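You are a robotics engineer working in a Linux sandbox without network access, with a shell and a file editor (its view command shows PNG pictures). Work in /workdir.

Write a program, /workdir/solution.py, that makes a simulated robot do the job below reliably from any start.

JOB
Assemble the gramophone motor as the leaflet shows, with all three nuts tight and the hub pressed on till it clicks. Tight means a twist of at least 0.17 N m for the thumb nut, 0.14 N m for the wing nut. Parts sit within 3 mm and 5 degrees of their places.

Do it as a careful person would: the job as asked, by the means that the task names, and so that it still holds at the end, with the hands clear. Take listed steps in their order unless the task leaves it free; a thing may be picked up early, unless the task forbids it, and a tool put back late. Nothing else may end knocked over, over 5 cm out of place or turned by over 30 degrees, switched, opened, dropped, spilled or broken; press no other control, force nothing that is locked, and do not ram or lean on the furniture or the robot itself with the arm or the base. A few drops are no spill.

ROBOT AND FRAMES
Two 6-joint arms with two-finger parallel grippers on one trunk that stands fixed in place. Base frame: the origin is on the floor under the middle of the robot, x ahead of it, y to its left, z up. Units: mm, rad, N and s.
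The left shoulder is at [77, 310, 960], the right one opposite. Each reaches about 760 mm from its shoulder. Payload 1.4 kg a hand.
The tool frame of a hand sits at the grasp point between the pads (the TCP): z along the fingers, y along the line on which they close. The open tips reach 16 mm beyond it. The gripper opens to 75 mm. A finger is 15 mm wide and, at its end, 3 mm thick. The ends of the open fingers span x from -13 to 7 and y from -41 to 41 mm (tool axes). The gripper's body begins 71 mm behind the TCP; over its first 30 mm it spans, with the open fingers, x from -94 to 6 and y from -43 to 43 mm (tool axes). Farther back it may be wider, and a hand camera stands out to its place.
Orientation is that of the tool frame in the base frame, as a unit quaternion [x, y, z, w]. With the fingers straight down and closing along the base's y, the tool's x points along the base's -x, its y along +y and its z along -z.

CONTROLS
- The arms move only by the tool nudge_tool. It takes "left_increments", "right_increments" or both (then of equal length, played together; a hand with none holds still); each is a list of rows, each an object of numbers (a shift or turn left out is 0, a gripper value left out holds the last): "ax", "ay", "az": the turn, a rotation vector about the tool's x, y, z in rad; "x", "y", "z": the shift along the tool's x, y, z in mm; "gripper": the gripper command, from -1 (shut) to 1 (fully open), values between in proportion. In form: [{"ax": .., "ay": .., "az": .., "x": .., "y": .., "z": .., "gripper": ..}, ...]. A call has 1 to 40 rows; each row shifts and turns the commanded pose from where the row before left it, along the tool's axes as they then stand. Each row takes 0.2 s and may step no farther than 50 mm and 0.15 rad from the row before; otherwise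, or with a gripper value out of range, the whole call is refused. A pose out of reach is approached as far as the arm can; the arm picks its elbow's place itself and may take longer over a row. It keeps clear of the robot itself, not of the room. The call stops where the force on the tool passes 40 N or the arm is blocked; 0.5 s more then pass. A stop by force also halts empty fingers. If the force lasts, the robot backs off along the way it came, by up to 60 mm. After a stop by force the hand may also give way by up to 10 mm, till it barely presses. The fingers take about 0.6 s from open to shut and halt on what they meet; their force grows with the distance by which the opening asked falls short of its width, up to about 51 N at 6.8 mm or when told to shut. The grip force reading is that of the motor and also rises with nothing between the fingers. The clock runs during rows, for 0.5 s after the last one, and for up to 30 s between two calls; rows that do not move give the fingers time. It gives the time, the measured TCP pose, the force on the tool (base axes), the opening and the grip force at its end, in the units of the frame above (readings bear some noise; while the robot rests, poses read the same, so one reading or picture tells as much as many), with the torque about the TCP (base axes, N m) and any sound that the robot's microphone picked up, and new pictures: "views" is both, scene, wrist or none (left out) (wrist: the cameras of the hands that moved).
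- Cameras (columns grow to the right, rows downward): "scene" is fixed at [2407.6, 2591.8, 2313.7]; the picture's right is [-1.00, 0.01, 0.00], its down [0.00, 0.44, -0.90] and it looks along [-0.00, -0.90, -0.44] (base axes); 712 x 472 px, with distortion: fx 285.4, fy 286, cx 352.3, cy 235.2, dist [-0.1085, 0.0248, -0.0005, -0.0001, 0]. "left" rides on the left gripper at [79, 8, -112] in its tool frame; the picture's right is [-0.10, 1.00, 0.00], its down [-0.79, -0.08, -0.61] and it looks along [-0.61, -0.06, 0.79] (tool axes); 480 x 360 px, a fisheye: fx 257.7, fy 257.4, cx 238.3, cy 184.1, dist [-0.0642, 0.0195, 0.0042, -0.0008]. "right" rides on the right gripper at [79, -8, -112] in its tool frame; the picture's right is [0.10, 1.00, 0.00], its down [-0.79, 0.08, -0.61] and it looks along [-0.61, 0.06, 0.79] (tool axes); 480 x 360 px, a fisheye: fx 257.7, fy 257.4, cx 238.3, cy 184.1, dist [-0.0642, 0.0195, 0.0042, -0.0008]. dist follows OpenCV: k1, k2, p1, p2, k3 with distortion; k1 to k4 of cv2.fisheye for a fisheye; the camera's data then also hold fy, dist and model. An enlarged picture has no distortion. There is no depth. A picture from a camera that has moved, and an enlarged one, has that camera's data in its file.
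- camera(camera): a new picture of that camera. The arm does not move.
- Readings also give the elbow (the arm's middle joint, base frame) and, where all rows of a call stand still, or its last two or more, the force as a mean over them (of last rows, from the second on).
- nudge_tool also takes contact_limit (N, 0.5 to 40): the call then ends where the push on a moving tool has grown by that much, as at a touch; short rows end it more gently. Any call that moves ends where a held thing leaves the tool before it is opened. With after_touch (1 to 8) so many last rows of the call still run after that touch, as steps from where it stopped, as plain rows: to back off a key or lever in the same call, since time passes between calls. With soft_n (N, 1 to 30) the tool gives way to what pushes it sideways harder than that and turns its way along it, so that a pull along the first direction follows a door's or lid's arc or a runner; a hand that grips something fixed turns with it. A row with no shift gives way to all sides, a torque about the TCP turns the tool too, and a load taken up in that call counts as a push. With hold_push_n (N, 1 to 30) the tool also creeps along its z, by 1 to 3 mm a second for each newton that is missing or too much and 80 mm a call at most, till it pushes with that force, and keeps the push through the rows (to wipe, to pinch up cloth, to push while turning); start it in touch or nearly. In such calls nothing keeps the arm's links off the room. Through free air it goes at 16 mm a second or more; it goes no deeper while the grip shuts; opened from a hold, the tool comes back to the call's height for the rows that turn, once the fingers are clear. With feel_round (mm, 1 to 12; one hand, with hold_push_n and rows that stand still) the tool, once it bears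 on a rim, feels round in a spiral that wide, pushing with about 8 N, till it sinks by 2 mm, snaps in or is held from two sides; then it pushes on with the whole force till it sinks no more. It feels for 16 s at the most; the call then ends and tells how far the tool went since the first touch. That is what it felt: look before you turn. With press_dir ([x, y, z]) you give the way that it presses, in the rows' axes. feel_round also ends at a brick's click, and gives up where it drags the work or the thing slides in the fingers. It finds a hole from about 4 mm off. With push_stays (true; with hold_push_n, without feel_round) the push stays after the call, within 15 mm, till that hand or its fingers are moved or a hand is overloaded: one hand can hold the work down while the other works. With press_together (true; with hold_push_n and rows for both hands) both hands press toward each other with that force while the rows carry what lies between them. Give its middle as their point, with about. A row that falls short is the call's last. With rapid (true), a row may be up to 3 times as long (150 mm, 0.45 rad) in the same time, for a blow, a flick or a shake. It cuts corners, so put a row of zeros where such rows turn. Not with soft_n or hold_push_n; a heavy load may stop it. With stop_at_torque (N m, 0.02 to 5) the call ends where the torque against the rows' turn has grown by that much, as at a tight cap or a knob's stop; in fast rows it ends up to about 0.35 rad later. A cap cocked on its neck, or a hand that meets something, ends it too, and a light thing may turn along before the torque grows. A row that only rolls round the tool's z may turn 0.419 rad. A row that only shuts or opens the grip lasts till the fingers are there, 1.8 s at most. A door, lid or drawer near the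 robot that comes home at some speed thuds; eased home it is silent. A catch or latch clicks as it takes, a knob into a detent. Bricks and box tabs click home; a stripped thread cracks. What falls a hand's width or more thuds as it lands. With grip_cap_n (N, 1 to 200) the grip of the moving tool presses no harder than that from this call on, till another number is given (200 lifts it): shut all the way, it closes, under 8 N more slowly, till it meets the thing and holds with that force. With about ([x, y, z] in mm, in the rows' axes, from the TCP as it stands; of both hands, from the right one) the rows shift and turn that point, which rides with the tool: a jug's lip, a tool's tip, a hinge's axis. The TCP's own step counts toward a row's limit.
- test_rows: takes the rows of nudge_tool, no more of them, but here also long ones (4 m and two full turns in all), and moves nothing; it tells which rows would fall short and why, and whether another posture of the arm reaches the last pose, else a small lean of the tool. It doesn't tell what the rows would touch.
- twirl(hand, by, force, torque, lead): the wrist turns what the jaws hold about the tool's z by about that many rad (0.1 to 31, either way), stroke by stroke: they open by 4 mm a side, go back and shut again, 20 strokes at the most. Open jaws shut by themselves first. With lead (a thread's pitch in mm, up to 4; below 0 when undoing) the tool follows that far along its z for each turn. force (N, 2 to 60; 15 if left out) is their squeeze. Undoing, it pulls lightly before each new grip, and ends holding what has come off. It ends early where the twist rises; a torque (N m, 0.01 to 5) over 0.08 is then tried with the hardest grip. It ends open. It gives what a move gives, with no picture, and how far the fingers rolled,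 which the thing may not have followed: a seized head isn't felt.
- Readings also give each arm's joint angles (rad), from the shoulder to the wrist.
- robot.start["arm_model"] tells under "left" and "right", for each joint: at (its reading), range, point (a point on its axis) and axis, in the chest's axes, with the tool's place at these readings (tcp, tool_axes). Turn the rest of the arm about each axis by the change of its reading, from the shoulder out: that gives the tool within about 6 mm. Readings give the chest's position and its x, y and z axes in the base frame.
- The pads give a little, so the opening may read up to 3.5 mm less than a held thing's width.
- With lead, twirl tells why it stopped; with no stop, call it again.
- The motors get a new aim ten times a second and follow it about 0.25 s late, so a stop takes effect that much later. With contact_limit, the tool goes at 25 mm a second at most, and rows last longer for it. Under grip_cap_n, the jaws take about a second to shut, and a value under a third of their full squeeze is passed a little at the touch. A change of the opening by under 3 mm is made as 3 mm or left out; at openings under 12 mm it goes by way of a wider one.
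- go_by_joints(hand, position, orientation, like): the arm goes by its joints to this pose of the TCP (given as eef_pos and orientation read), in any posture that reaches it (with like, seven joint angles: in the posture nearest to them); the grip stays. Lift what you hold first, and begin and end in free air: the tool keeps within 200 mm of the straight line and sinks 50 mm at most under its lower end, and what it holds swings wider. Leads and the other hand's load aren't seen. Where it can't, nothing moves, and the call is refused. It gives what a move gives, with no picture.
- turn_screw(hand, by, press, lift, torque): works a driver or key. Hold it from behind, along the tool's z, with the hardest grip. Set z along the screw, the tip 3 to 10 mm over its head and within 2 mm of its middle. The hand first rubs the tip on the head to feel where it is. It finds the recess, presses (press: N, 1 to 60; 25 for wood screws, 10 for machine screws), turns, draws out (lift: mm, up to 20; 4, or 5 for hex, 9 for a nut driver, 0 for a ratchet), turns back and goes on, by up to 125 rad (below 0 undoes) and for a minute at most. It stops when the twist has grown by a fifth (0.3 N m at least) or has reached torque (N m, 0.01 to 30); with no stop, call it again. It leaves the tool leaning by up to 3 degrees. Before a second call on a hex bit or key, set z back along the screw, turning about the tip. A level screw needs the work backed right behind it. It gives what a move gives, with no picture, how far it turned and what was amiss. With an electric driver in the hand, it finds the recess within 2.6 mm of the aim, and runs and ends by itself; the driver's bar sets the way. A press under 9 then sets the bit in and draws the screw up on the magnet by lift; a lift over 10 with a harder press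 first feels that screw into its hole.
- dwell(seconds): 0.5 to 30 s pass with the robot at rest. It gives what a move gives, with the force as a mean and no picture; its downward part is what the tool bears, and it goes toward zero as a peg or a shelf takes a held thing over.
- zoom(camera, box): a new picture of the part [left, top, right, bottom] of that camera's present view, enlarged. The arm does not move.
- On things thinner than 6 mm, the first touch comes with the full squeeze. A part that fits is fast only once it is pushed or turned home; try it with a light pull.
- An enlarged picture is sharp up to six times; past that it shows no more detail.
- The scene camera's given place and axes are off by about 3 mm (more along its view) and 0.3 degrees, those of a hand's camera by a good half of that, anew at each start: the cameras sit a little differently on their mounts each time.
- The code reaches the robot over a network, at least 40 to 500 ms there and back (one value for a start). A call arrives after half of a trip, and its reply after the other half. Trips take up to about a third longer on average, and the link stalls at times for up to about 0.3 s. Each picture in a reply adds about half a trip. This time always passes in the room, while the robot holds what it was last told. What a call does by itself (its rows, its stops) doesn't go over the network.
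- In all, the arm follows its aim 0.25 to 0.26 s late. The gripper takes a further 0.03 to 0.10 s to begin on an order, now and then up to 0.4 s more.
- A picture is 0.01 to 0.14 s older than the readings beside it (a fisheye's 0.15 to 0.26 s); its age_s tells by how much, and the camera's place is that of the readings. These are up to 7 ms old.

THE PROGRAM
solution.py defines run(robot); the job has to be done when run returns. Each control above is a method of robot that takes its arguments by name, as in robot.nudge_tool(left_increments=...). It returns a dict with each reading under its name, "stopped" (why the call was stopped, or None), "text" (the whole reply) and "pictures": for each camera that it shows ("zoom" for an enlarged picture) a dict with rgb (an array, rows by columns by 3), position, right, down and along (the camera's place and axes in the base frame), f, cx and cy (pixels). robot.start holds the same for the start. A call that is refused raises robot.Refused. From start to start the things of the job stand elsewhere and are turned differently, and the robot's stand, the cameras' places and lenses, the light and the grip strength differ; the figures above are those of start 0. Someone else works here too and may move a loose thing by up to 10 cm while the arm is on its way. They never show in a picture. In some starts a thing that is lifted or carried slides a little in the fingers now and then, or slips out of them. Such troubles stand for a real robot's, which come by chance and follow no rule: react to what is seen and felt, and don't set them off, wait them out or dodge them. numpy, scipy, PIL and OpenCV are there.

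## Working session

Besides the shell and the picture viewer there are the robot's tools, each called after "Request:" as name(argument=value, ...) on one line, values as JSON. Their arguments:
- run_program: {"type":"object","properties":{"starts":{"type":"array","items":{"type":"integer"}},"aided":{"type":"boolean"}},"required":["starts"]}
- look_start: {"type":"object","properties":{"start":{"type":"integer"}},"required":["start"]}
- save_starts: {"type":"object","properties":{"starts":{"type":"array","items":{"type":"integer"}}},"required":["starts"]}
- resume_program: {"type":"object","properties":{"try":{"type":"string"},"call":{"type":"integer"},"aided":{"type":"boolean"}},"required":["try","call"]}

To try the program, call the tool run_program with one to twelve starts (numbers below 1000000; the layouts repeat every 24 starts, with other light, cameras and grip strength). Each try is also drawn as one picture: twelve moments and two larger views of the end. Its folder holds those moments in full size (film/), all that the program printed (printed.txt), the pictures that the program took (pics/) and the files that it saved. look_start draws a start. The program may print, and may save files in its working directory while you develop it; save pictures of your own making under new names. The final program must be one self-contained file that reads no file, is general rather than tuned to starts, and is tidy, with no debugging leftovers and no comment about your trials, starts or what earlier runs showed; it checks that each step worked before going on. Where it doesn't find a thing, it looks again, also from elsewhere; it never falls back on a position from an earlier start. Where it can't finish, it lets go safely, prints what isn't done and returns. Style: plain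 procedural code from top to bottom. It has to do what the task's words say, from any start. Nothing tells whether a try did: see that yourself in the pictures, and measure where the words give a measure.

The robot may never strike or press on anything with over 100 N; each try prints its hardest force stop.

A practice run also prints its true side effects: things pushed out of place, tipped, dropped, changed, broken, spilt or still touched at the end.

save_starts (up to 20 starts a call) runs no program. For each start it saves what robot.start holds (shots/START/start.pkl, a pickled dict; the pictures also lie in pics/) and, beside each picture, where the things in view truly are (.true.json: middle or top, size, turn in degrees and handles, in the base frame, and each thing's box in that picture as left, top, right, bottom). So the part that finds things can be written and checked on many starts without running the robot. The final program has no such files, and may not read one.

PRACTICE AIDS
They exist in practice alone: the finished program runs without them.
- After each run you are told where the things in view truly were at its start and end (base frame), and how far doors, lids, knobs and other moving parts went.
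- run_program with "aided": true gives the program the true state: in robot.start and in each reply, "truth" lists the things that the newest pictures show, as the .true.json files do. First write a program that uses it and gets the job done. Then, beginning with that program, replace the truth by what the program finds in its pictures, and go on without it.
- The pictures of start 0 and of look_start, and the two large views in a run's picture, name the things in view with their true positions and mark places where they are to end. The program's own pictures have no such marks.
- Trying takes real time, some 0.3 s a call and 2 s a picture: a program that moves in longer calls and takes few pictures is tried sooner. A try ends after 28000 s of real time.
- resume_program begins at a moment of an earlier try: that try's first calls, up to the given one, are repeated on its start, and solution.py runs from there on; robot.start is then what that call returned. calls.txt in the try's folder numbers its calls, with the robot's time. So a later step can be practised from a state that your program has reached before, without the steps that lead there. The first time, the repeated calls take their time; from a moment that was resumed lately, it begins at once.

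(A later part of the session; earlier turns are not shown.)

```bash
cd /workdir && cat src/60_grips.py
```

```text
# ---------------------------------------------------------------- the parts, and how they can be held

ANY_TURN = [spin(angle) for angle in np.arange(24) * np.pi / 12]
LEAN_STEP, LEAN_STEPS = 5 * DEG, 72


def part(m, weight, seat, rise, grips, likes=ANY_TURN, thread=0.0, tight=0.0):
    """seat is where it belongs and rise how far above that it meets its post. likes are the motions that
    leave it the same. A nut slides down till thread mm over its seat, and is tightened to tight N m."""
    longest = np.ptp(corners_of(m), axis=0)[2 if len(likes) > 1 else 1:].max()
    centre = np.average([lump.mean(0) for lump in m.lumps], 0, [ConvexHull(lump).volume for lump in m.lumps])
    planes = ConvexHull(corners_of(m) - centre).equations
    return SimpleNamespace(solid=m, pose=None, fixed=False, weight=weight, seat=seat, rise=rise, grips=grips,
                           likes=likes, thread=thread, tight=tight, longest=longest, centre=centre, failures=[],
                           faces=planes[:, :3] / -planes[:, 3:])


def is_round(thing):
    return len(thing.likes) > 2


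def round_grip(level, width, bite, cost=0.0):
    """bite is how far the tips reach past the grip's centre."""
    return [SimpleNamespace(centre=(0, 0, level), turn=np.eye(3), width=width, bite=bite, cost=cost)]


def flat_grip(centre, closing, width, bite, cost=0.0):
    """closing names the part's axis along which the fingers close."""
    axis = np.eye(3)['xyz'.index(closing)]
    return [SimpleNamespace(centre=centre, turn=turn_onto((0, 1, 0), way * axis), width=width, bite=bite, cost=cost)
            for way in (1, -1)]


def make_parts():
    """The parts in the leaflet's order."""
    pillar, nut, one_way = round_grip(46, 16, 14), round_grip(9, 23.4, 6), [np.eye(4)]
    either_end = ANY_TURN + [pose(rot([np.pi, 0, 0]), (0, 0, 62)) @ T for T in ANY_TURN]
    return {
        'barrel': part(make_barrel(), 3.6, shift(0, ARBOR, WASHER_TOP), 87, round_grip(24, 58, 8) + round_grip(2, 72, 6, 3)),
        'spindle': part(make_spindle(), 0.5, shift(0, BUSH, PLATE_TOP), 20,
                        round_grip(74, 6.9, 14) + round_grip(42, 17, 5, 1.5)),
        'second wheel': part(make_second_wheel(), 1.4, shift(0, WHEEL_POST, WASHER_TOP), 67,
                             round_grip(50, 17.7, 6) + round_grip(18, 12.6, 6, 1.5) + round_grip(38, 55, 6, 2)),
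        'governor': part(make_governor(), 0.75, shift(0, GOVERNOR_POST, WASHER_TOP), 67,
                         round_grip(54, 32, 9) + round_grip(8, 10, 5, 1.5)),
        'brake': part(make_brake(), 0.5, shift(BRAKE_X, np.mean(BRAKE_PINS), PLATE_TOP), 9,
                      flat_grip((-2, 0, 47), 'y', 13.6, 11) + flat_grip((0.5, 0, 32), 'x', 12.6, 6, 1.5), one_way),
        'left pillar': part(make_pillar(), 0.75, shift(0, STUD, PLATE_TOP), 87, pillar, either_end),
        'right pillar': part(make_pillar(), 0.75, shift(0, -STUD, PLATE_TOP), 87, pillar, either_end),
        'bridge': part(make_bridge(), 2.0, shift(0, 0, BRIDGE_LEVEL), 28, flat_grip((0, 0, 4), 'x', 40, 7), one_way),
        'left thumb nut': part(make_thumb_nut(), 0.3, shift(0, STUD, BRIDGE_TOP), 17, nut, thread=6, tight=0.3),
        'right thumb nut': part(make_thumb_nut(), 0.3, shift(0, -STUD, BRIDGE_TOP), 17, nut, thread=6, tight=0.3),
        'pawl': part(make_pawl(), 0.1, shift(*PAWL_PIN, BRIDGE_TOP) @ spin(167 * DEG), 11,
                     flat_grip((1, 0, 6), 'y', 10.9, 4) + flat_grip((7.5, 0, 5), 'x', 26, 4, 1)
                     + flat_grip((14, 0.5, 6), 'y', 7, 4, 2.5) + flat_grip((1, 0, 5), 'z', 10, 3, 2)
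                     + flat_grip((13, 0.5, 5), 'z', 10, 3, 2), one_way),
        'ratchet': part(make_ratchet(), 0.4, shift(0, ARBOR, BRIDGE_TOP), 19, round_grip(5, 37.5, 4)),
        'wing nut': part(make_wing_nut(), 0.2, shift(0, ARBOR, BRIDGE_TOP + 8), 11,
                         flat_grip((0, 0, 14), 'y', 41.8, 7) + flat_grip((5.5, 0, 5.75), 'z', 11.5, 3, 2),
                         [spin(0), spin(np.pi)], thread=6, tight=0.25),
        'hub': part(make_hub(), 0.8, shift(0, BUSH, 94), 12, round_grip(17, 48, 7) + round_grip(5, 21.6, 4, 1.5)),
    }


def make_stands():
    """What else stands on the bench: in which region, which hand looks for it from where, and what is on it."""
    def stand(m, region, hand, lookout, load):
        return SimpleNamespace(solid=m, pose=None, fixed=False, region=region, hand=hand, lookout=lookout, load=load)

    return {'bridge rest': stand(make_bridge_rest(), (0, 270, BOARD_TOP), 'left', (10, 270, 290), {'bridge': shift(0, 0, 10)}),
            'leaflet': stand(make_leaflet(), (220, 0, TABLE_TOP), 'left', (400, 60, 450), {}),
            'peg board': stand(make_peg_board(), (50, -270, BOARD_TOP), 'right', (65, -260, 290),
                               {name: shift(x, y, 8) for name, (x, y) in PEGS.items()})}


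def settled(thing, side):
    """The side on which a part comes to rest when it is let go with the given side down."""
    for _ in range(12):
        side = unit(thing.faces[(thing.faces @ side).argmax()])
    return side


def same_side(thing, a, b):
    if is_round(thing):
        return any(abs(angle_between(T[:3, :3] @ a, UP) - angle_between(b, UP)) < 0.1 for T in thing.likes[::24])
    return any(angle_between(T[:3, :3] @ a, b) < 0.35 for T in thing.likes)


@lru_cache(maxsize=None)
def rests(name):
    """The sides on which a part lies firmly, each with the slant, in steps, from which it falls back onto it."""
    thing, found = job.things[name], []
    for face in thing.faces[np.argsort(-np.linalg.norm(thing.faces, axis=1))]:
        side = settled(thing, face)
        if not any(same_side(thing, side, other) for other, _ in found):
            around = spokes(np.arange(8) * np.pi / 4) @ turn_onto(UP, side).T
            firm = [all(same_side(thing, settled(thing, rot(axis * (steps + 1.5) * LEAN_STEP) @ side), side) for axis in around)
                    for steps in range(7)]
            found.append((side, (firm + [False]).index(False) - 1))
    return [(side, slant) for side, slant in found if slant >= 0]


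def grip_pose(grip, lean, bite):
    """The tool's pose in the part's frame; lean counts in steps."""
    return pose(grip.turn @ downward(0, lean * LEAN_STEP), grip.centre) @ shift(0, 0, bite - TIP)


def touches(m, points, margin):
    x, y, radius, z0, z1 = m.rods.T
    inside = ((np.hypot(points[:, :1] - x, points[:, 1:2] - y) < radius + margin)
              & (points[:, 2:] > z0 - margin) & (points[:, 2:] < z1 + margin)).any()
    return inside or any(((points @ planes[:, :3].T + planes[:, 3]) < margin).all(1).any() for planes in m.hulls)


@lru_cache(maxsize=None)
def own_grips(name):
    """The (grip, lean) in which the hand keeps clear of the part itself, with the tool's pose."""
    thing = job.things[name]
    every = [(number, lean, grip_pose(grip, lean, grip.bite)) for number, grip in enumerate(thing.grips)
             for lean in range(LEAN_STEPS)]
    return [(number, lean, G) for number, lean, G in every
            if not touches(thing.solid, apply(G, hand_points(thing.grips[number].width + 3)), 0.5)]


def reliefs(name):
    """The relief of all but one part: with a narrow margin, and with a comfortable one."""
    return [relief(standing_things([name]), margin) for margin in (2, 7)]


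def headroom(T, points, heights):
    """How high the hand is over the things; only its tips may come close."""
    return clearance(heights, apply(T, points) - np.outer(np.clip((TIP - 4 - points[:, 2]) / 4, 0, 4), UP))


def strain(hand, T, rise, weight):
    """How awkward it is for the arm to carry a weight up and down from a pose; infinite if it cannot."""
    low = joints_for(hand, T)
    if room_in_joints(low) < 0.03:
        return np.inf
    high = joints_for(hand, shift(0, 0, rise) @ T)
    room = min(room_in_joints(low), room_in_joints(high), JOINT_HIGH[3] - high[3] - 0.02 * weight)
    if room < 0.03:
        return np.inf
    return 0.08 / room + 0.15 * low[5] ** 2 + 0.5 * (low[4] - np.pi / 2) ** 2


def ways_to_hold(name, poses, rise, slack, maps, most_slant=0.6, hands=HANDS):
    """For each (hand, grip, lean), the easiest way to hold the part at one of the poses, with the
    fingers slack mm wider than it and the line on which they close nearly level."""
    thing, ways, ups = job.things[name], {}, np.array([T[2, :3] for T in poses])
    for number, lean, G in own_grips(name):
        grip = thing.grips[number]
        points = hand_points(min(grip.width + slack, FULL_GAP))
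        tip_slopes, slants, steepnesses = (-ups @ G[:3, :3]).T
        for i in np.flatnonzero((steepnesses > np.cos(68 * DEG)) & (abs(slants) < most_slant)):
            costs = {hand: strain(hand, poses[i] @ G, rise, thing.weight) for hand in hands}
            if min(costs.values()) == np.inf:
                continue
            lift = max(0, 0.5 - headroom(poses[i] @ G, points, maps[0]))
            if lift > grip.bite * steepnesses[i] + 6 * abs(tip_slopes[i]) - 2.5:
                continue
            tool = shift(0, 0, lift) @ poses[i] @ G
            cost = (grip.cost + 4 * (1 - steepnesses[i]) + 8 * max(0, tip_slopes[i] - 0.65) + abs(slants[i]) + 0.15 * lift
                    + np.clip(-headroom(tool, points, maps[1]) / 4, 0, 1)
                    + sum(np.linalg.norm(untwist(inv(failed) @ tool) / [30, 30, 30, 0.4, 0.4, 0.4]) < 1 for failed in thing.failures))
            for hand in hands:
                key = hand, number, lean
                if cost + costs[hand] < (ways[key].cost if key in ways else np.inf) and not near_trunk(hand, tool, points):
                    ways[key] = SimpleNamespace(cost=cost + costs[hand], pose=poses[i], up=tool[2, :3], lift=lift, rest=None)
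    return ways


def best_move(name, picks, puts):
    """The cheapest grip that suits both ends, or None."""
    shared = [key for key in picks if key in puts]
    if not shared:
        return None
    hand, number, lean = key = min(shared, key=lambda key: picks[key].cost + puts[key].cost)
    pick, put, grip = picks[key], puts[key], job.things[name].grips[number]
    away = pick.lift * pick.up + max(0, put.lift - pick.lift * pick.up @ put.up) * put.up
    return SimpleNamespace(hand=hand, cost=pick.cost + put.cost, start=pick.pose, goal=put.pose, rest=put.rest,
                           grip=grip_pose(grip, lean, grip.bite) @ pose(p=away), centre=grip.centre,
                           width=grip.width, bite=grip.bite)


def poses_like(thing, T):
    """The poses in which a part lies as at T; those of a round part include some with a level y axis."""
    if is_round(thing):
        x, y, z = T[:3, 2]
        T = pose(rot(np.arctan2(y, x) * UP) @ rot([0, np.arctan2(np.hypot(x, y), z), 0]), T[:3, 3])
    return [T @ like for like in thing.likes]


def seat_poses(thing):
    return [thing.seat @ turn for turn in (ANY_TURN if len(thing.likes) > 1 else thing.likes)]


def lowered(m, T, level):
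    """The pose, moved up or down till the solid stands on that level."""
    return shift(0, 0, level - apply(T, corners_of(m))[:, 2].min()) @ T


def free_spots(radius, heights):
    """Roomy places on the board: one between the arms, and one before the left and the right arm."""
    room = cv2.distanceTransform((abs(heights - BOARD_TOP) < 1).astype(np.uint8), cv2.DIST_L2, 5) * CELL - radius
    places = np.indices(CELLS).transpose(1, 2, 0) * CELL + CORNER
    spots = []
    for y in (0, 260, -260):
        worth = np.minimum(room, 45) - 0.25 * np.linalg.norm(places - apply(job.bases['left'], (370, y, 750))[:2], axis=2)
        spots.append(places[np.unravel_index(np.where(room > 6, worth, worth - 1000).argmax(), CELLS)])
    return spots


def stops_for(name, maps):
    """Where and how the part could be set down on the way to be gripped anew: the ways to hold it
    there, and by how many steps it may be set down aslant."""
    thing, stops = job.things[name], []
    for (x, y), hands in zip(free_spots(size_of(thing.solid) / 3, maps[0]), (HANDS, ['left'], ['right'])):
        for side, slant in rests(name):
            T = pose(turn_onto(side, -UP))
            T = lowered(thing.solid, pose(p=-middle_of(thing.solid, T)) @ T, BOARD_TOP)
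            for turn in ANY_TURN[::24 if is_round(thing) and abs(side[2]) > 0.99 else 2]:
                poses = poses_like(thing, shift(x, y, 0) @ turn @ T)
                stops.append((ways_to_hold(name, poses, 45, 12, maps, 0.2, hands), slant))
    return stops


def with_set_downs(name, puts, stops):
    """Adds to the ways of putting the part those that set it down at a stop from which it can go on."""
    thing, more = job.things[name], dict(puts)
    for ways, most in stops:
        onward = best_move(name, ways, puts)
        for (hand, number, lean), way in ways.items() if onward else ():
            grip = thing.grips[number]
            for slant in range(-most, most + 1):
                key = hand, number, (lean + slant) % LEAN_STEPS
                cost = way.cost + onward.cost + 2 + 2 / (most + 1) + 0.2 * abs(slant) + 2 * (slant / (most + 1)) ** 2
                if key not in more or cost < more[key].cost:
                    T = way.pose @ grip_pose(grip, lean, TIP) @ inv(grip_pose(grip, lean + slant, TIP))
                    more[key] = SimpleNamespace(cost=cost, pose=T, up=way.up, lift=way.lift, rest=way.pose)
    return more


def on_floor(name, T):
    """The pose, moved up or down till the part lies on what is under it."""
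    return shift(0, 0, np.clip(way_to_floor(job.things[name].solid, T, UP, floors_for([name])), -15, 15)) @ T


def plan_move(name):
    """The next move that brings the part nearer to its seat: straight there, or to a stop on the way."""
    thing, maps = job.things[name], reliefs(name)
    picks = ways_to_hold(name, poses_like(thing, thing.pose if is_raised(name) else on_floor(name, thing.pose)), 45, 12, maps)
    puts = ways_to_hold(name, seat_poses(thing), thing.rise + 14, 8, maps)
    move = best_move(name, picks, puts)
    if picks and (move is None or move.cost > 5):
        stops = stops_for(name, maps)
        for _ in range(4):
            puts = with_set_downs(name, puts, stops)
        move = best_move(name, picks, puts)
    return move


def ways_to_drag(name, maps):
    """Level shifts that take a part over free ground to where it can be gripped, the best first."""
    thing, ways = job.things[name], []
    corners = apply(thing.pose, corners_of(thing.solid))
    for length, direction in product((15, 30, 55), spokes(np.arange(8) * np.pi / 4)):
        path = corners + np.linspace(8, length, 8)[:, None, None] * direction
        if path[..., 0].min() > BENCH[0] and level_under(maps[0], path).max() < corners[:, 2].min() + 4:
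            there = on_floor(name, pose(p=length * direction) @ thing.pose)
            picks = ways_to_hold(name, poses_like(thing, there), 45, 12, maps)
            ways += [(min(pick.cost for pick in picks.values()) + length / 100, length * direction)] if picks else []
    return [way for _, way in sorted(ways, key=lambda way: way[0])]


def plan_drag(name):
    """How the shut fingertips can bear on a part and draw it to a better place, or None."""
    thing, maps, points, plans = job.things[name], reliefs(name), hand_points(0.0), []
    top, tips = apply(thing.pose, thing.centre), points[points[:, 2] == TIP]
    top[2] = level_under(relief([(thing.solid, thing.pose)], 2), top)
    for way in ways_to_drag(name, maps):
        for hand, turn, lean, roll in product(HANDS, np.linspace(-1.2, 1.2, 5), (0, 0.35, 0.6, 0.75, 0.9), (0, -1.2, 1.2)):
            R = downward(bearing(hand, top) + turn, lean) @ rot([0, 0, roll])
            lowest = tips[tips @ R[2] < (tips @ R[2]).min() + 0.5].mean(0)
            ends = [pose(R, top - 2 * unit(way) - R @ lowest + share * way) for share in (0, 1)]
            cost = max(strain(hand, T, 35, 0) for T in ends) + 2 * lean
            if cost < np.inf and all(headroom(T, points, maps[0]) > 0 and not near_trunk(hand, T, points) for T in ends):
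                plans.append(SimpleNamespace(cost=cost, hand=hand, tool=ends[0], way=way))
        if plans:
            break
    return min(plans, key=lambda plan: plan.cost, default=None)
```

```bash
cd /workdir && cat src/70_handling.py src/75_fastening.py src/80_job.py
```

```text
# ---------------------------------------------------------------- looking at parts

def blockers_of(name):
    return standing_things([name])


def refit(hand, name, reach, turn=0.0):
    """Looks at a part that lies within reach mm, and so many rad about its axis, of where it was seen.
    Tells whether it is there."""
    thing, blockers = job.things[name], blockers_of(name)
    view = look(hand, middle_of(thing.solid, thing.pose), size_of(thing.solid) + 2 * reach + 15)
    guesses = [thing.pose @ spin(angle) for angle in np.linspace(-turn, turn, 2 * int(turn / 0.06) + 1)]
    guess = sweep(view, thing.solid, guesses, reach, 0.5, blockers)[0]
    spread = (2 + reach / 2, 2 + reach / 2, 1.5, 0.01, 0.01, 0.05 + turn)
    result = fit([view], thing.solid, guess, spread, blockers=blockers, prior=thing.pose)
    if result.score > 0.33:
        thing.pose = nearest_like(thing, result.pose, thing.pose)
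    return result.score > 0.33


def refit_held():
    """Measures how the part sits in the fingers. Tells whether it was seen there. A picture tells
    little about its distance, so it is taken to have stayed in place unless it plainly has not."""
    held, pads = job.held, np.array([0, 0, 10.0])
    thing = job.things[held.name]
    axes = rot([0, np.arctan2(held.pose[0, 2], held.pose[2, 2]), 0])
    m, options = thing.solid, dict(pivot=pads, prior=held.pose, axes=axes)
    view = in_tool_frame(look(held.hand, middle_of(m, tool_pose(held.hand) @ held.pose), size_of(m) + 25))
    free = fit([view], m, held.pose, (3, 0.7, 3, 0.01, 0.1, 0.1), search=2.5, **options)
    if free.score < 0.35:
        tipped = [turned(held.pose, rot([0, angle, 0]), pads) for angle in np.arange(-0.6, 0.61, 0.06)]
        other = best_fit([view], m, sweep(view, m, tipped, 10, 0.6)[:3], (6, 1, 6, 0.02, 0.3, 0.2), **options)
        free = other if other.score > free.score + 0.08 else free
    firm = fit([view], m, free.pose, (0.2, 0.2, 0.2, 0.002, 0.003, 0.1), search=1, **options)
    result = firm if firm.score > free.score - 0.06 else free
    if result.score > 0.25:
        held.pose = nearest_like(thing, result.pose, held.pose)
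    return result.score > 0.25


def bed_offset(hand, point, before=None, doubt=1.0):
    """Where the bed truly lies in the frame that the readings give, as seen around a point.
    before is what a picture from nearly the same place has shown, doubt how many mm that may be off."""
    view, bed = look(hand, point * [0.8, 0.7, 0.6], 220), assembly()
    hiding = standing_things([name for name, thing in job.things.items() if thing.fixed] + ['board'])
    if job.held is not None:
        hiding.append((swollen(job.things[job.held.name].solid, 1.5), view.tool @ job.held.pose))
    if before is not None:
        result = fit([view], bed, before, doubt * np.array([1, 1, 0.7, 0.003, 0.003, 0.006]), pivot=point, blockers=hiding)
        return result.pose if result.score > 0.3 else before
    options = dict(pivot=point, blockers=hiding, search=2.5, prior=np.eye(4))
    guesses = [np.eye(4), sweep(view, bed, [twist(np.r_[0, 0, 0, 0, 0, yaw], point) for yaw in (-0.015, 0, 0.015)], 14, 0.8, hiding)[0]]
    spread = (4, 4, 3, 0.01, 0.01, 0.012)
    result = thorough_fit([view], bed, best_fit([view], bed, guesses, spread, **options).pose, spread, [(0, 4, 0), (4, 0, 0)], **options)
    return result.pose if result.score > 0.3 else np.eye(4)


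def over_post(thing, T):
    return np.linalg.norm((T - thing.seat)[:2, 3]) < 8 and T[2, 2] > 0.95


def is_raised(name):
    """Tells whether the part is on its stand or on its post."""
    return stand_of(name) is not None or over_post(job.things[name], job.things[name].pose)


def upright_on_seat(thing):
    """The part's seat, turned as the part is if that may be any way."""
    return thing.seat if len(thing.likes) == 1 else pose(p=thing.seat[:3, 3]) @ spin(heading(thing.pose))


def still_there(hand, name):
    """Looks at a part from above. Tells whether it lies about as was thought; if not, finds how it lies."""
    thing, before = job.things[name], job.things[name].pose
    middle = middle_of(thing.solid, before)
    if is_raised(name):
        seen = refit(hand, name, 16)
    else:
        result = identify(hand, [name], middle)
        seen = result is not None and (result.merit > LIKELY or alike(thing, result.pose, before, 10, 10 * DEG))
        thing.pose = nearest_like(thing, result.pose, before) if seen else before
    if not seen:
        find_again(name, middle)
    return seen and alike(thing, thing.pose, before, 18, 9 * DEG)


def height_on_post(hand, name):
    """Measures how a part sits on its post. Gives how far it is over its seat, or None if it is not there."""
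    thing = job.things[name]
    seat = thing.pose = upright_on_seat(thing)
    place, blockers = bed_offset(hand, seat[:3, 3] + thing.rise * UP) @ seat, blockers_of(name)
    view = look(hand, middle_of(thing.solid, place), size_of(thing.solid) + 30)
    spread = (0.5, 0.5, 1, 0.005, 0.005, 0.003 + 0.1 * (size_of(thing.solid) < 60))
    results = [fit([view], thing.solid, shift(0, 0, lift) @ place, spread, blockers=blockers, search=1.2)
               for lift in np.arange(0, min(thing.rise, 24), 2.0)]
    best = max(results, key=lambda result: result.score - 0.03 * (result is not results[0]))
    thing.pose = seat @ inv(place) @ best.pose
    return thing.pose[2, 3] - seat[2, 3] if best.score > 0.25 else None


# ---------------------------------------------------------------- taking and putting

def close_on(name, move):
    """Brings the open fingers round the part and shuts them. Tells whether they hold it."""
    thing, hand = job.things[name], move.hand
    for _ in range(4):
        steer(hand, thing.pose @ move.grip, gain=0.8)
        if (abs(miss_of(hand, thing.pose @ move.grip)[:3]) < (1.5, 1.5, max(1, move.bite / 5))).all():
            break
    set_gap(hand, 0)
    if not -min(5, move.width / 2) < gap_of(hand) - move.width < 3:
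        return False
    within = inv(tool_pose(hand)) @ thing.pose
    closing = (thing.pose[:3, :3].T @ (thing.pose @ move.grip)[:3, 1])
    within = turned(within, turn_onto(within[:3, :3] @ closing, (0, 1, 0)), apply(within, move.centre))
    job.held = SimpleNamespace(hand=hand, name=name, width=move.width, gap=gap_of(hand),
                               pose=shift(0, -apply(within, move.centre)[1], 0) @ within)
    thing.pose = None
    return True


def take(name, move):
    """Grips the part and lifts it. Tells whether that worked."""
    thing, hand, gap = job.things[name], move.hand, move.width + 14
    thing.pose = move.start
    travel(hand, thing.pose @ move.grip @ shift(0, 0, -48), gap=min(gap + 6, FULL_GAP))
    if not still_there(hand, name):
        return False
    approach = (30, 5 if gap < FULL_GAP else move.bite + 6)
    glide(hand, [thing.pose @ move.grip @ shift(0, 0, -back) for back in approach], stride=14, gap=gap)
    if not (refit(hand, name, 4) and close_on(name, move)):
        thing.failures.append(thing.pose @ move.grip)
        open_and_leave(hand, gap)
        return False
    if stand_of(name):
        del job.things[stand_of(name)].load[name]
    glide(hand, [tool_pose(hand), shift(0, 0, 45) @ tool_pose(hand)], stride=9)
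    return True


def height_over(hand, goal):
    return -miss_of(hand, goal)[2]


def slack_of(hand):
    """How far the command lies under the one that would just hold the tool where it is."""
    return (aim_for(hand, tool_pose(hand)) - job.aims[hand])[2, 3]


def touch_down(goal, rise, depth):
    """Lowers the held part squarely till it is depth mm on its post or bears on something. Tells if it went on."""
    hand = job.held.hand
    for _ in range(6):
        steer(hand, level_with(hand, goal), drop=np.clip(height_over(hand, goal) - rise - 2.5, 0.3, 6))
        if slack_of(hand) > 14:
            return False
        if np.linalg.norm(miss_of(hand, goal)[:2]) < 0.7 and height_over(hand, goal) < rise + 5:
            break
    steer(hand, level_with(hand, goal), drop=np.clip(height_over(hand, goal) - rise + depth, 3, 12), push=1.5, stride=3)
    if rise - depth < height_over(hand, goal) < rise - 1.2:
        steer(hand, tool_pose(hand), push=1.5, stride=3)
    return height_over(hand, goal) < rise - depth


def thread_on(seat, bed):
    """Brings the held part onto its post. Gives the tool's pose for the seat, or None if it did not go on.
    Where a small part bears on the tip, both are equally far from the camera, so a picture shows the miss."""
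    held, hand, thing = job.held, job.held.hand, job.things[job.held.name]
    tip, small = seat[:3, 3] + thing.rise * UP, size_of(thing.solid) < 150
    doubt, depth = 1.0 if small else 0.3, np.clip((thing.rise - thing.thread) / 3, 3, 7)
    above = shift(0, 0, thing.rise + 9) @ bed @ seat @ inv(held.pose)
    if np.linalg.norm(miss_of(hand, above)[:2]) > 3 and height_over(hand, above) > 7:
        steer(hand, level_with(hand, above), gain=0.8)
    steer(hand, above, gain=0.8)
    bed = bed_offset(hand, tip, bed, doubt)
    place, gain = bed @ seat, 1.0
    ray = unit(tip - apply(tool_pose(hand), mount_of(hand)[:3, 3]))
    ahead = unit(ray * [1, 1, 0])
    for along, across in ((0, 0), (0, 0), (1.3, 0), (-1.3, 0), (0, 0), (0, 1.3), (0, -1.3), (2.6, 0), (-2.6, 0)):
        offset = along * ahead + across * np.cross(UP, ahead)
        goal = pose(p=offset) @ place @ inv(held.pose)
        if touch_down(goal, thing.rise, depth):
            return goal
        refit_held()
        T = tool_pose(hand) @ held.pose
        miss = untwist(shift(0, 0, thing.rise) @ bed_offset(hand, tip, bed, doubt) @ seat @ inv(T), T[:3, 3])
        if miss[2] > -8:
            miss[:3] += offset - small * np.clip(miss[2] / ray[2], -5, 5) * ray
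            height = small * np.clip(T[2, 3] - place[2, 3] - thing.rise + 0.5, -2, 3)
            place = twist(np.r_[gain * np.clip(miss[:2], -4, 4), height, 0, 0, gain * miss[5]], place[:3, 3]) @ place
            gain = 0.6
        glide(hand, [tool_pose(hand), shift(0, 0, 12 + 5 * (not small)) @ tool_pose(hand)], stride=5)
    return None


def wiggle(hand, point, turn):
    """Rocks the hand a little about a point, and turns it to and fro about the upright there."""
    A, pivot = job.aims[hand], apply(job.read_poses[hand] @ inv(tool_pose(hand)), point)
    phases = np.arange(1, 9) * np.pi / 4
    send(hand, [twist(np.r_[0, 0, 0, 0.012 * out[:2], turn * out[1]], pivot) @ A for out in spokes(phases)] + [A])


def lower(goal):
    """Lowers the held part along its post till it bears. Tells how far it is then above the goal."""
    hand = job.held.hand
    if height_over(hand, goal) > 1.5:
        glide(hand, [level_with(hand, goal), goal], stride=6, push=1.5)
    for push in (3, 5, 7):
        if height_over(hand, goal) < 2:
            break
        send(hand, steps_between(job.aims[hand], aim_for(hand, goal, push), 4))
        if height_over(hand, goal) > 2:
            wiggle(hand, apply(tool_pose(hand), job.held.pose[:3, 3]), 0.1 if is_round(job.things[job.held.name]) else 0.01)
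    return height_over(hand, goal)


def put(name, seat):
    """Threads the held part onto its post and lowers it till it bears. Tells whether it may be let go."""
    thing, held, hand = job.things[name], job.held, job.held.hand
    aside = -55 if name == 'bridge' else 0
    hand_there = apply(seat @ inv(held.pose), hand_points(gap_of(hand)))
    over = max(thing.rise + 14, 6 - clearance(relief(standing_things(), 8), hand_there))
    travel(hand, shift(aside, 0, over) @ seat @ inv(held.pose))
    refit_held()
    bed = bed_offset(hand, seat[:3, 3] + thing.rise * UP)
    if aside:
        glide(hand, [shift(0, 0, over) @ bed @ seat @ inv(held.pose)], stride=12)
    goal = thread_on(seat, bed)
    if goal is None:
        return False
    if lower(shift(0, 0, thing.thread) @ goal) < max(3.5, thing.rise - thing.thread - 15):
        return True
    glide(hand, [tool_pose(hand), shift(0, 0, over) @ goal], stride=6)
    return False


def set_down(T):
    """Lowers the held part to the board, about as the pose T says."""
    held, hand = job.held, job.held.hand
    travel(hand, shift(0, 0, 35) @ T @ inv(held.pose))
    refit_held()
    goal = T @ inv(held.pose)
    goal = shift(0, 0, BOARD_TOP - apply(goal, carried_points(hand))[:, 2].min()) @ goal
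    steer(hand, shift(0, 0, 5) @ goal, gain=1, stride=8)
    steer(hand, level_with(hand, goal), drop=4 + height_over(hand, goal), stride=3)


def open_and_leave(hand, gap):
    """Eases the hand, sets the fingers and draws them back along their length."""
    glide(hand, [tool_pose(hand)], stride=15)
    set_gap(hand, gap)
    glide(hand, [tool_pose(hand) @ shift(0, 0, -48)], stride=10)


def let_go(T):
    """Opens the fingers just enough, and lifts the hand off the part, which is left at T."""
    held, job.held = job.held, None
    job.things[held.name].pose = T
    open_and_leave(held.hand, held.width + 9)


def drag(name):
    """Draws a part that no grip reaches to a better place, under the shut fingertips."""
    thing = job.things[name]
    planned = thing.pose = on_floor(name, thing.pose)
    plan = plan_drag(name)
    if plan is None:
        raise Stuck(f'the {name} lies where no grip reaches it')
    travel(plan.hand, plan.tool @ shift(0, 0, -45), gap=0)
    if still_there(plan.hand, name):
        start = pose(p=middle_of(thing.solid, thing.pose) - middle_of(thing.solid, planned)) @ plan.tool
        glide(plan.hand, [shift(0, 0, 10) @ start, start], stride=6, push=2.5)
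        send(plan.hand, steps_between(job.aims[plan.hand], aim_for(plan.hand, pose(p=plan.way) @ start, 2.5), 4))
        thing.pose = pose(p=plan.way) @ thing.pose
        glide(plan.hand, [tool_pose(plan.hand), shift(0, 0, 40) @ tool_pose(plan.hand)], stride=10)


def lay_aside():
    """Sets the held part down as it is, on a free spot of the board."""
    held, thing = job.held, job.things[job.held.name]
    spot = np.r_[free_spots(size_of(thing.solid) / 2, reliefs(held.name)[0])[1 if held.hand == 'left' else 2], 0]
    T = tool_pose(held.hand) @ held.pose
    T = pose(rot((bearing(held.hand, spot) - bearing(held.hand, T[:3, 3])) * UP) @ T[:3, :3], spot)
    T = lowered(thing.solid, T, BOARD_TOP)
    set_down(T)
    let_go(T)




# ---------------------------------------------------------------- nuts and hub

TIPS_OVER_SEAT = {'left thumb nut': 5.5, 'right thumb nut': 5.5, 'wing nut': 9.0}


def plan_turning(name):
    """The hand that swings round a nut most freely, the tool's pose in the middle of the swing, and
    how far that reaches to either side."""
    tips, plans = job.things[name].seat[:3, 3] + TIPS_OVER_SEAT[name] * UP, []
    for hand in HANDS:
        for lean in np.array([12, 15, 20, 25]) * DEG:
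            middle = pose(downward(bearing(hand, tips), lean), tips) @ shift(-2, 0, -TIP)
            for reach in np.array([104, 97, 90]) * DEG:
                poses = [turned(middle, rot(angle * UP), tips) for angle in np.linspace(-reach, reach, 9)]
                room = min(room_in_joints(joints_for(hand, T)) for T in poses)
                plans.append(SimpleNamespace(worth=min(room, 0.1) + (reach - lean) / 10, hand=hand,
                                             middle=middle, axis=tips, reach=reach, angle=0.0))
    return max(plans, key=lambda plan: plan.worth)


def swing(plan, end, step, gap, **options):
    """Sets the fingers, then turns the hand about the nut's axis to an angle. Tells whether it stopped early."""
    angles = np.linspace(plan.angle, end, int(abs(end - plan.angle) / step) + 2)[1:]
    aims = [aim_for(plan.hand, plan.bed @ turned(plan.middle, rot(angle * UP), plan.axis)) for angle in angles]
    stopped = send(plan.hand, [job.aims[plan.hand]] + aims, gap, rapid=step > 0.15, **options)
    plan.angle = wrap(heading(tool_pose(plan.hand)) - heading(plan.bed @ plan.middle))
    return bool(stopped)


def facing_wings(plan, name):
    """Measures how far the wing nut has come. Gives the highest angle of the swing at which the
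    fingers face the tips of its wings."""
    thing, highest = job.things[name], plan.reach + 6 * DEG
    before = thing.pose
    if refit(plan.hand, name, 2, turn=0.4):
        thing.pose = pose(p=np.r_[before[:2, 3], thing.pose[2, 3]]) @ spin(heading(thing.pose))
    return min(plan.reach, highest - (highest - heading(thing.pose) + heading(plan.bed @ plan.middle)) % np.pi)


def screw_down(name):
    """Runs a nut down its thread stroke by stroke, and tightens it where it meets its seat.
    Gives the hand that did it."""
    thing, plan = job.things[name], plan_turning(name)
    hand, width = plan.hand, thing.grips[0].width
    wide, light = (width + 9, width - 3.2) if is_round(thing) else (width + 14, width - 2.2)
    travel(hand, shift(0, 0, 35) @ plan.middle, gap=wide)
    plan.bed = bed_offset(hand, plan.axis)
    thing.pose = plan.bed @ thing.pose
    glide(hand, [shift(0, 0, 20) @ plan.bed @ plan.middle, plan.bed @ plan.middle], stride=8)
    plan.bed = pose(p=0.7 * np.clip(miss_of(hand, plan.bed @ plan.middle)[:3], -2, 2) * UP) @ plan.bed
    met_seat = tight = False
    for _ in range(36):
        start = (0.6 if met_seat else plan.reach) if is_round(thing) else facing_wings(plan, name)
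        swing(plan, start, 0.38, wide)
        start = plan.angle
        if met_seat:
            tight, met_seat = swing(plan, max(start - 1.2, -plan.reach), 0.06, 0, stop_at_torque=thing.tight), False
        else:
            met_seat = swing(plan, -plan.reach, 0.38, light, stop_at_torque=0.1)
        thing.pose = thing.pose @ spin(plan.angle - start)
        if tight:
            break
    open_and_leave(hand, wide)
    if not tight:
        raise Stuck(f'the {name} does not come tight')
    return hand


def press_home():
    """Presses the held part down, harder and harder, till it is heard to click."""
    hand = job.held.hand
    T = tool_pose(hand)
    for push in (8, 13, 18, 23, 27, 31, 35):
        if job.clicked or send(hand, steps_between(job.aims[hand], aim_for(hand, T, push), 8)):
            break


# ---------------------------------------------------------------- the job

def begin(robot):
    job.robot, job.held, job.clicked = robot, None, False
    note_reading(robot.start)
    job.aims = dict(job.read_poses)
    job.mounts = {hand: inv(job.aims[hand]) @ camera_pose(robot.start['pictures'][hand]) for hand in HANDS}
    job.lenses = {hand: dict(robot.start['pictures'][hand], rgb=None, mount=job.mounts[hand]) for hand in HANDS}
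    job.parked = {hand: False for hand in HANDS}
    job.first_guess, job.errors, job.sights = shift(-450, 0, -750), np.zeros(54), []
    update_estimate(0)
    parts, stands = make_parts(), make_stands()
    job.parts, job.stands, job.things = list(parts), list(stands), {**parts, **stands}
    for name, m in (('bed', make_bed()), ('board', make_board()), ('unexplored', make_unexplored())):
        job.things[name] = SimpleNamespace(solid=m, pose=np.eye(4), fixed=name == 'bed')


def make_move(name, move):
    """Takes a part to a stop on the way, or onto its post. Tells whether it was left on the post."""
    if not take(name, move):
        return False
    if move.rest is not None:
        set_down(move.goal)
        let_go(move.rest)
        return False
    job.clicked = False
    if not (put(name, move.goal) or put(name, move.goal)):
        lay_aside()
        return False
    if name == 'hub':
        press_home()
    let_go(move.goal)
    return True


def after_slip(name, move):
    """Frees the hand that has lost a part. Tells whether that was over its post; if not, finds it."""
    thing, held, job.held = job.things[name], job.held, None
    T = tool_pose(held.hand) @ held.pose
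    open_and_leave(held.hand, held.width + 9)
    if over_post(thing, T):
        thing.pose = move.goal
    else:
        find_again(name, middle_of(thing.solid, T))
    return over_post(thing, T)


def is_seated(hand, name):
    """Looks at a part that was left on its post, and screws it down if it is a nut."""
    thing = job.things[name]
    height = height_on_post(hand, name)
    if thing.thread and height is not None and height < thing.thread + 3:
        height = height_on_post(screw_down(name), name)
        if height is None or height > 2.5:
            raise Stuck(f'the {name} is tight, but not seen on its seat')
    if height is None:
        find_again(name, thing.seat[:3, 3])
        return False
    if name == 'hub' and not job.clicked:
        return False
    return height < 2.5 and (len(thing.likes) > 1 or abs(wrap(heading(thing.pose) - heading(thing.seat))) < 3.5 * DEG)


def fit_part(name):
    """Brings a part to its seat, move by move."""
    thing = job.things[name]
    for attempt in range(16):
        move = plan_move(name)
        if move is None:
            look_again(name, 0.5 * (-1) ** attempt)
            move = plan_move(name)
        if move is None:
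            drag(name)
            continue
        try:
            on_post = make_move(name, move)
        except Slipped:
            on_post = after_slip(name, move)
        if on_post and is_seated(move.hand, name):
            thing.pose, thing.fixed = upright_on_seat(thing), True
            return
    raise Stuck(f'the {name} could not be brought to its place')


def run(robot):
    begin(robot)
    troubles = Stuck, Slipped, robot.Refused
    try:
        survey()
        for name in job.parts:
            fit_part(name)
        print('The motor is assembled.')
    except troubles as trouble:
        print('Stopped:', trouble)
        print('Not done:', ', '.join(name for name in job.parts if not job.things[name].fixed))
    for last_step in [lay_aside] * (job.held is not None) + [lambda: park('left'), lambda: park('right')]:
        try:
            last_step()
        except troubles as trouble:
            job.held = None
            print('While clearing the hands:', trouble)
```

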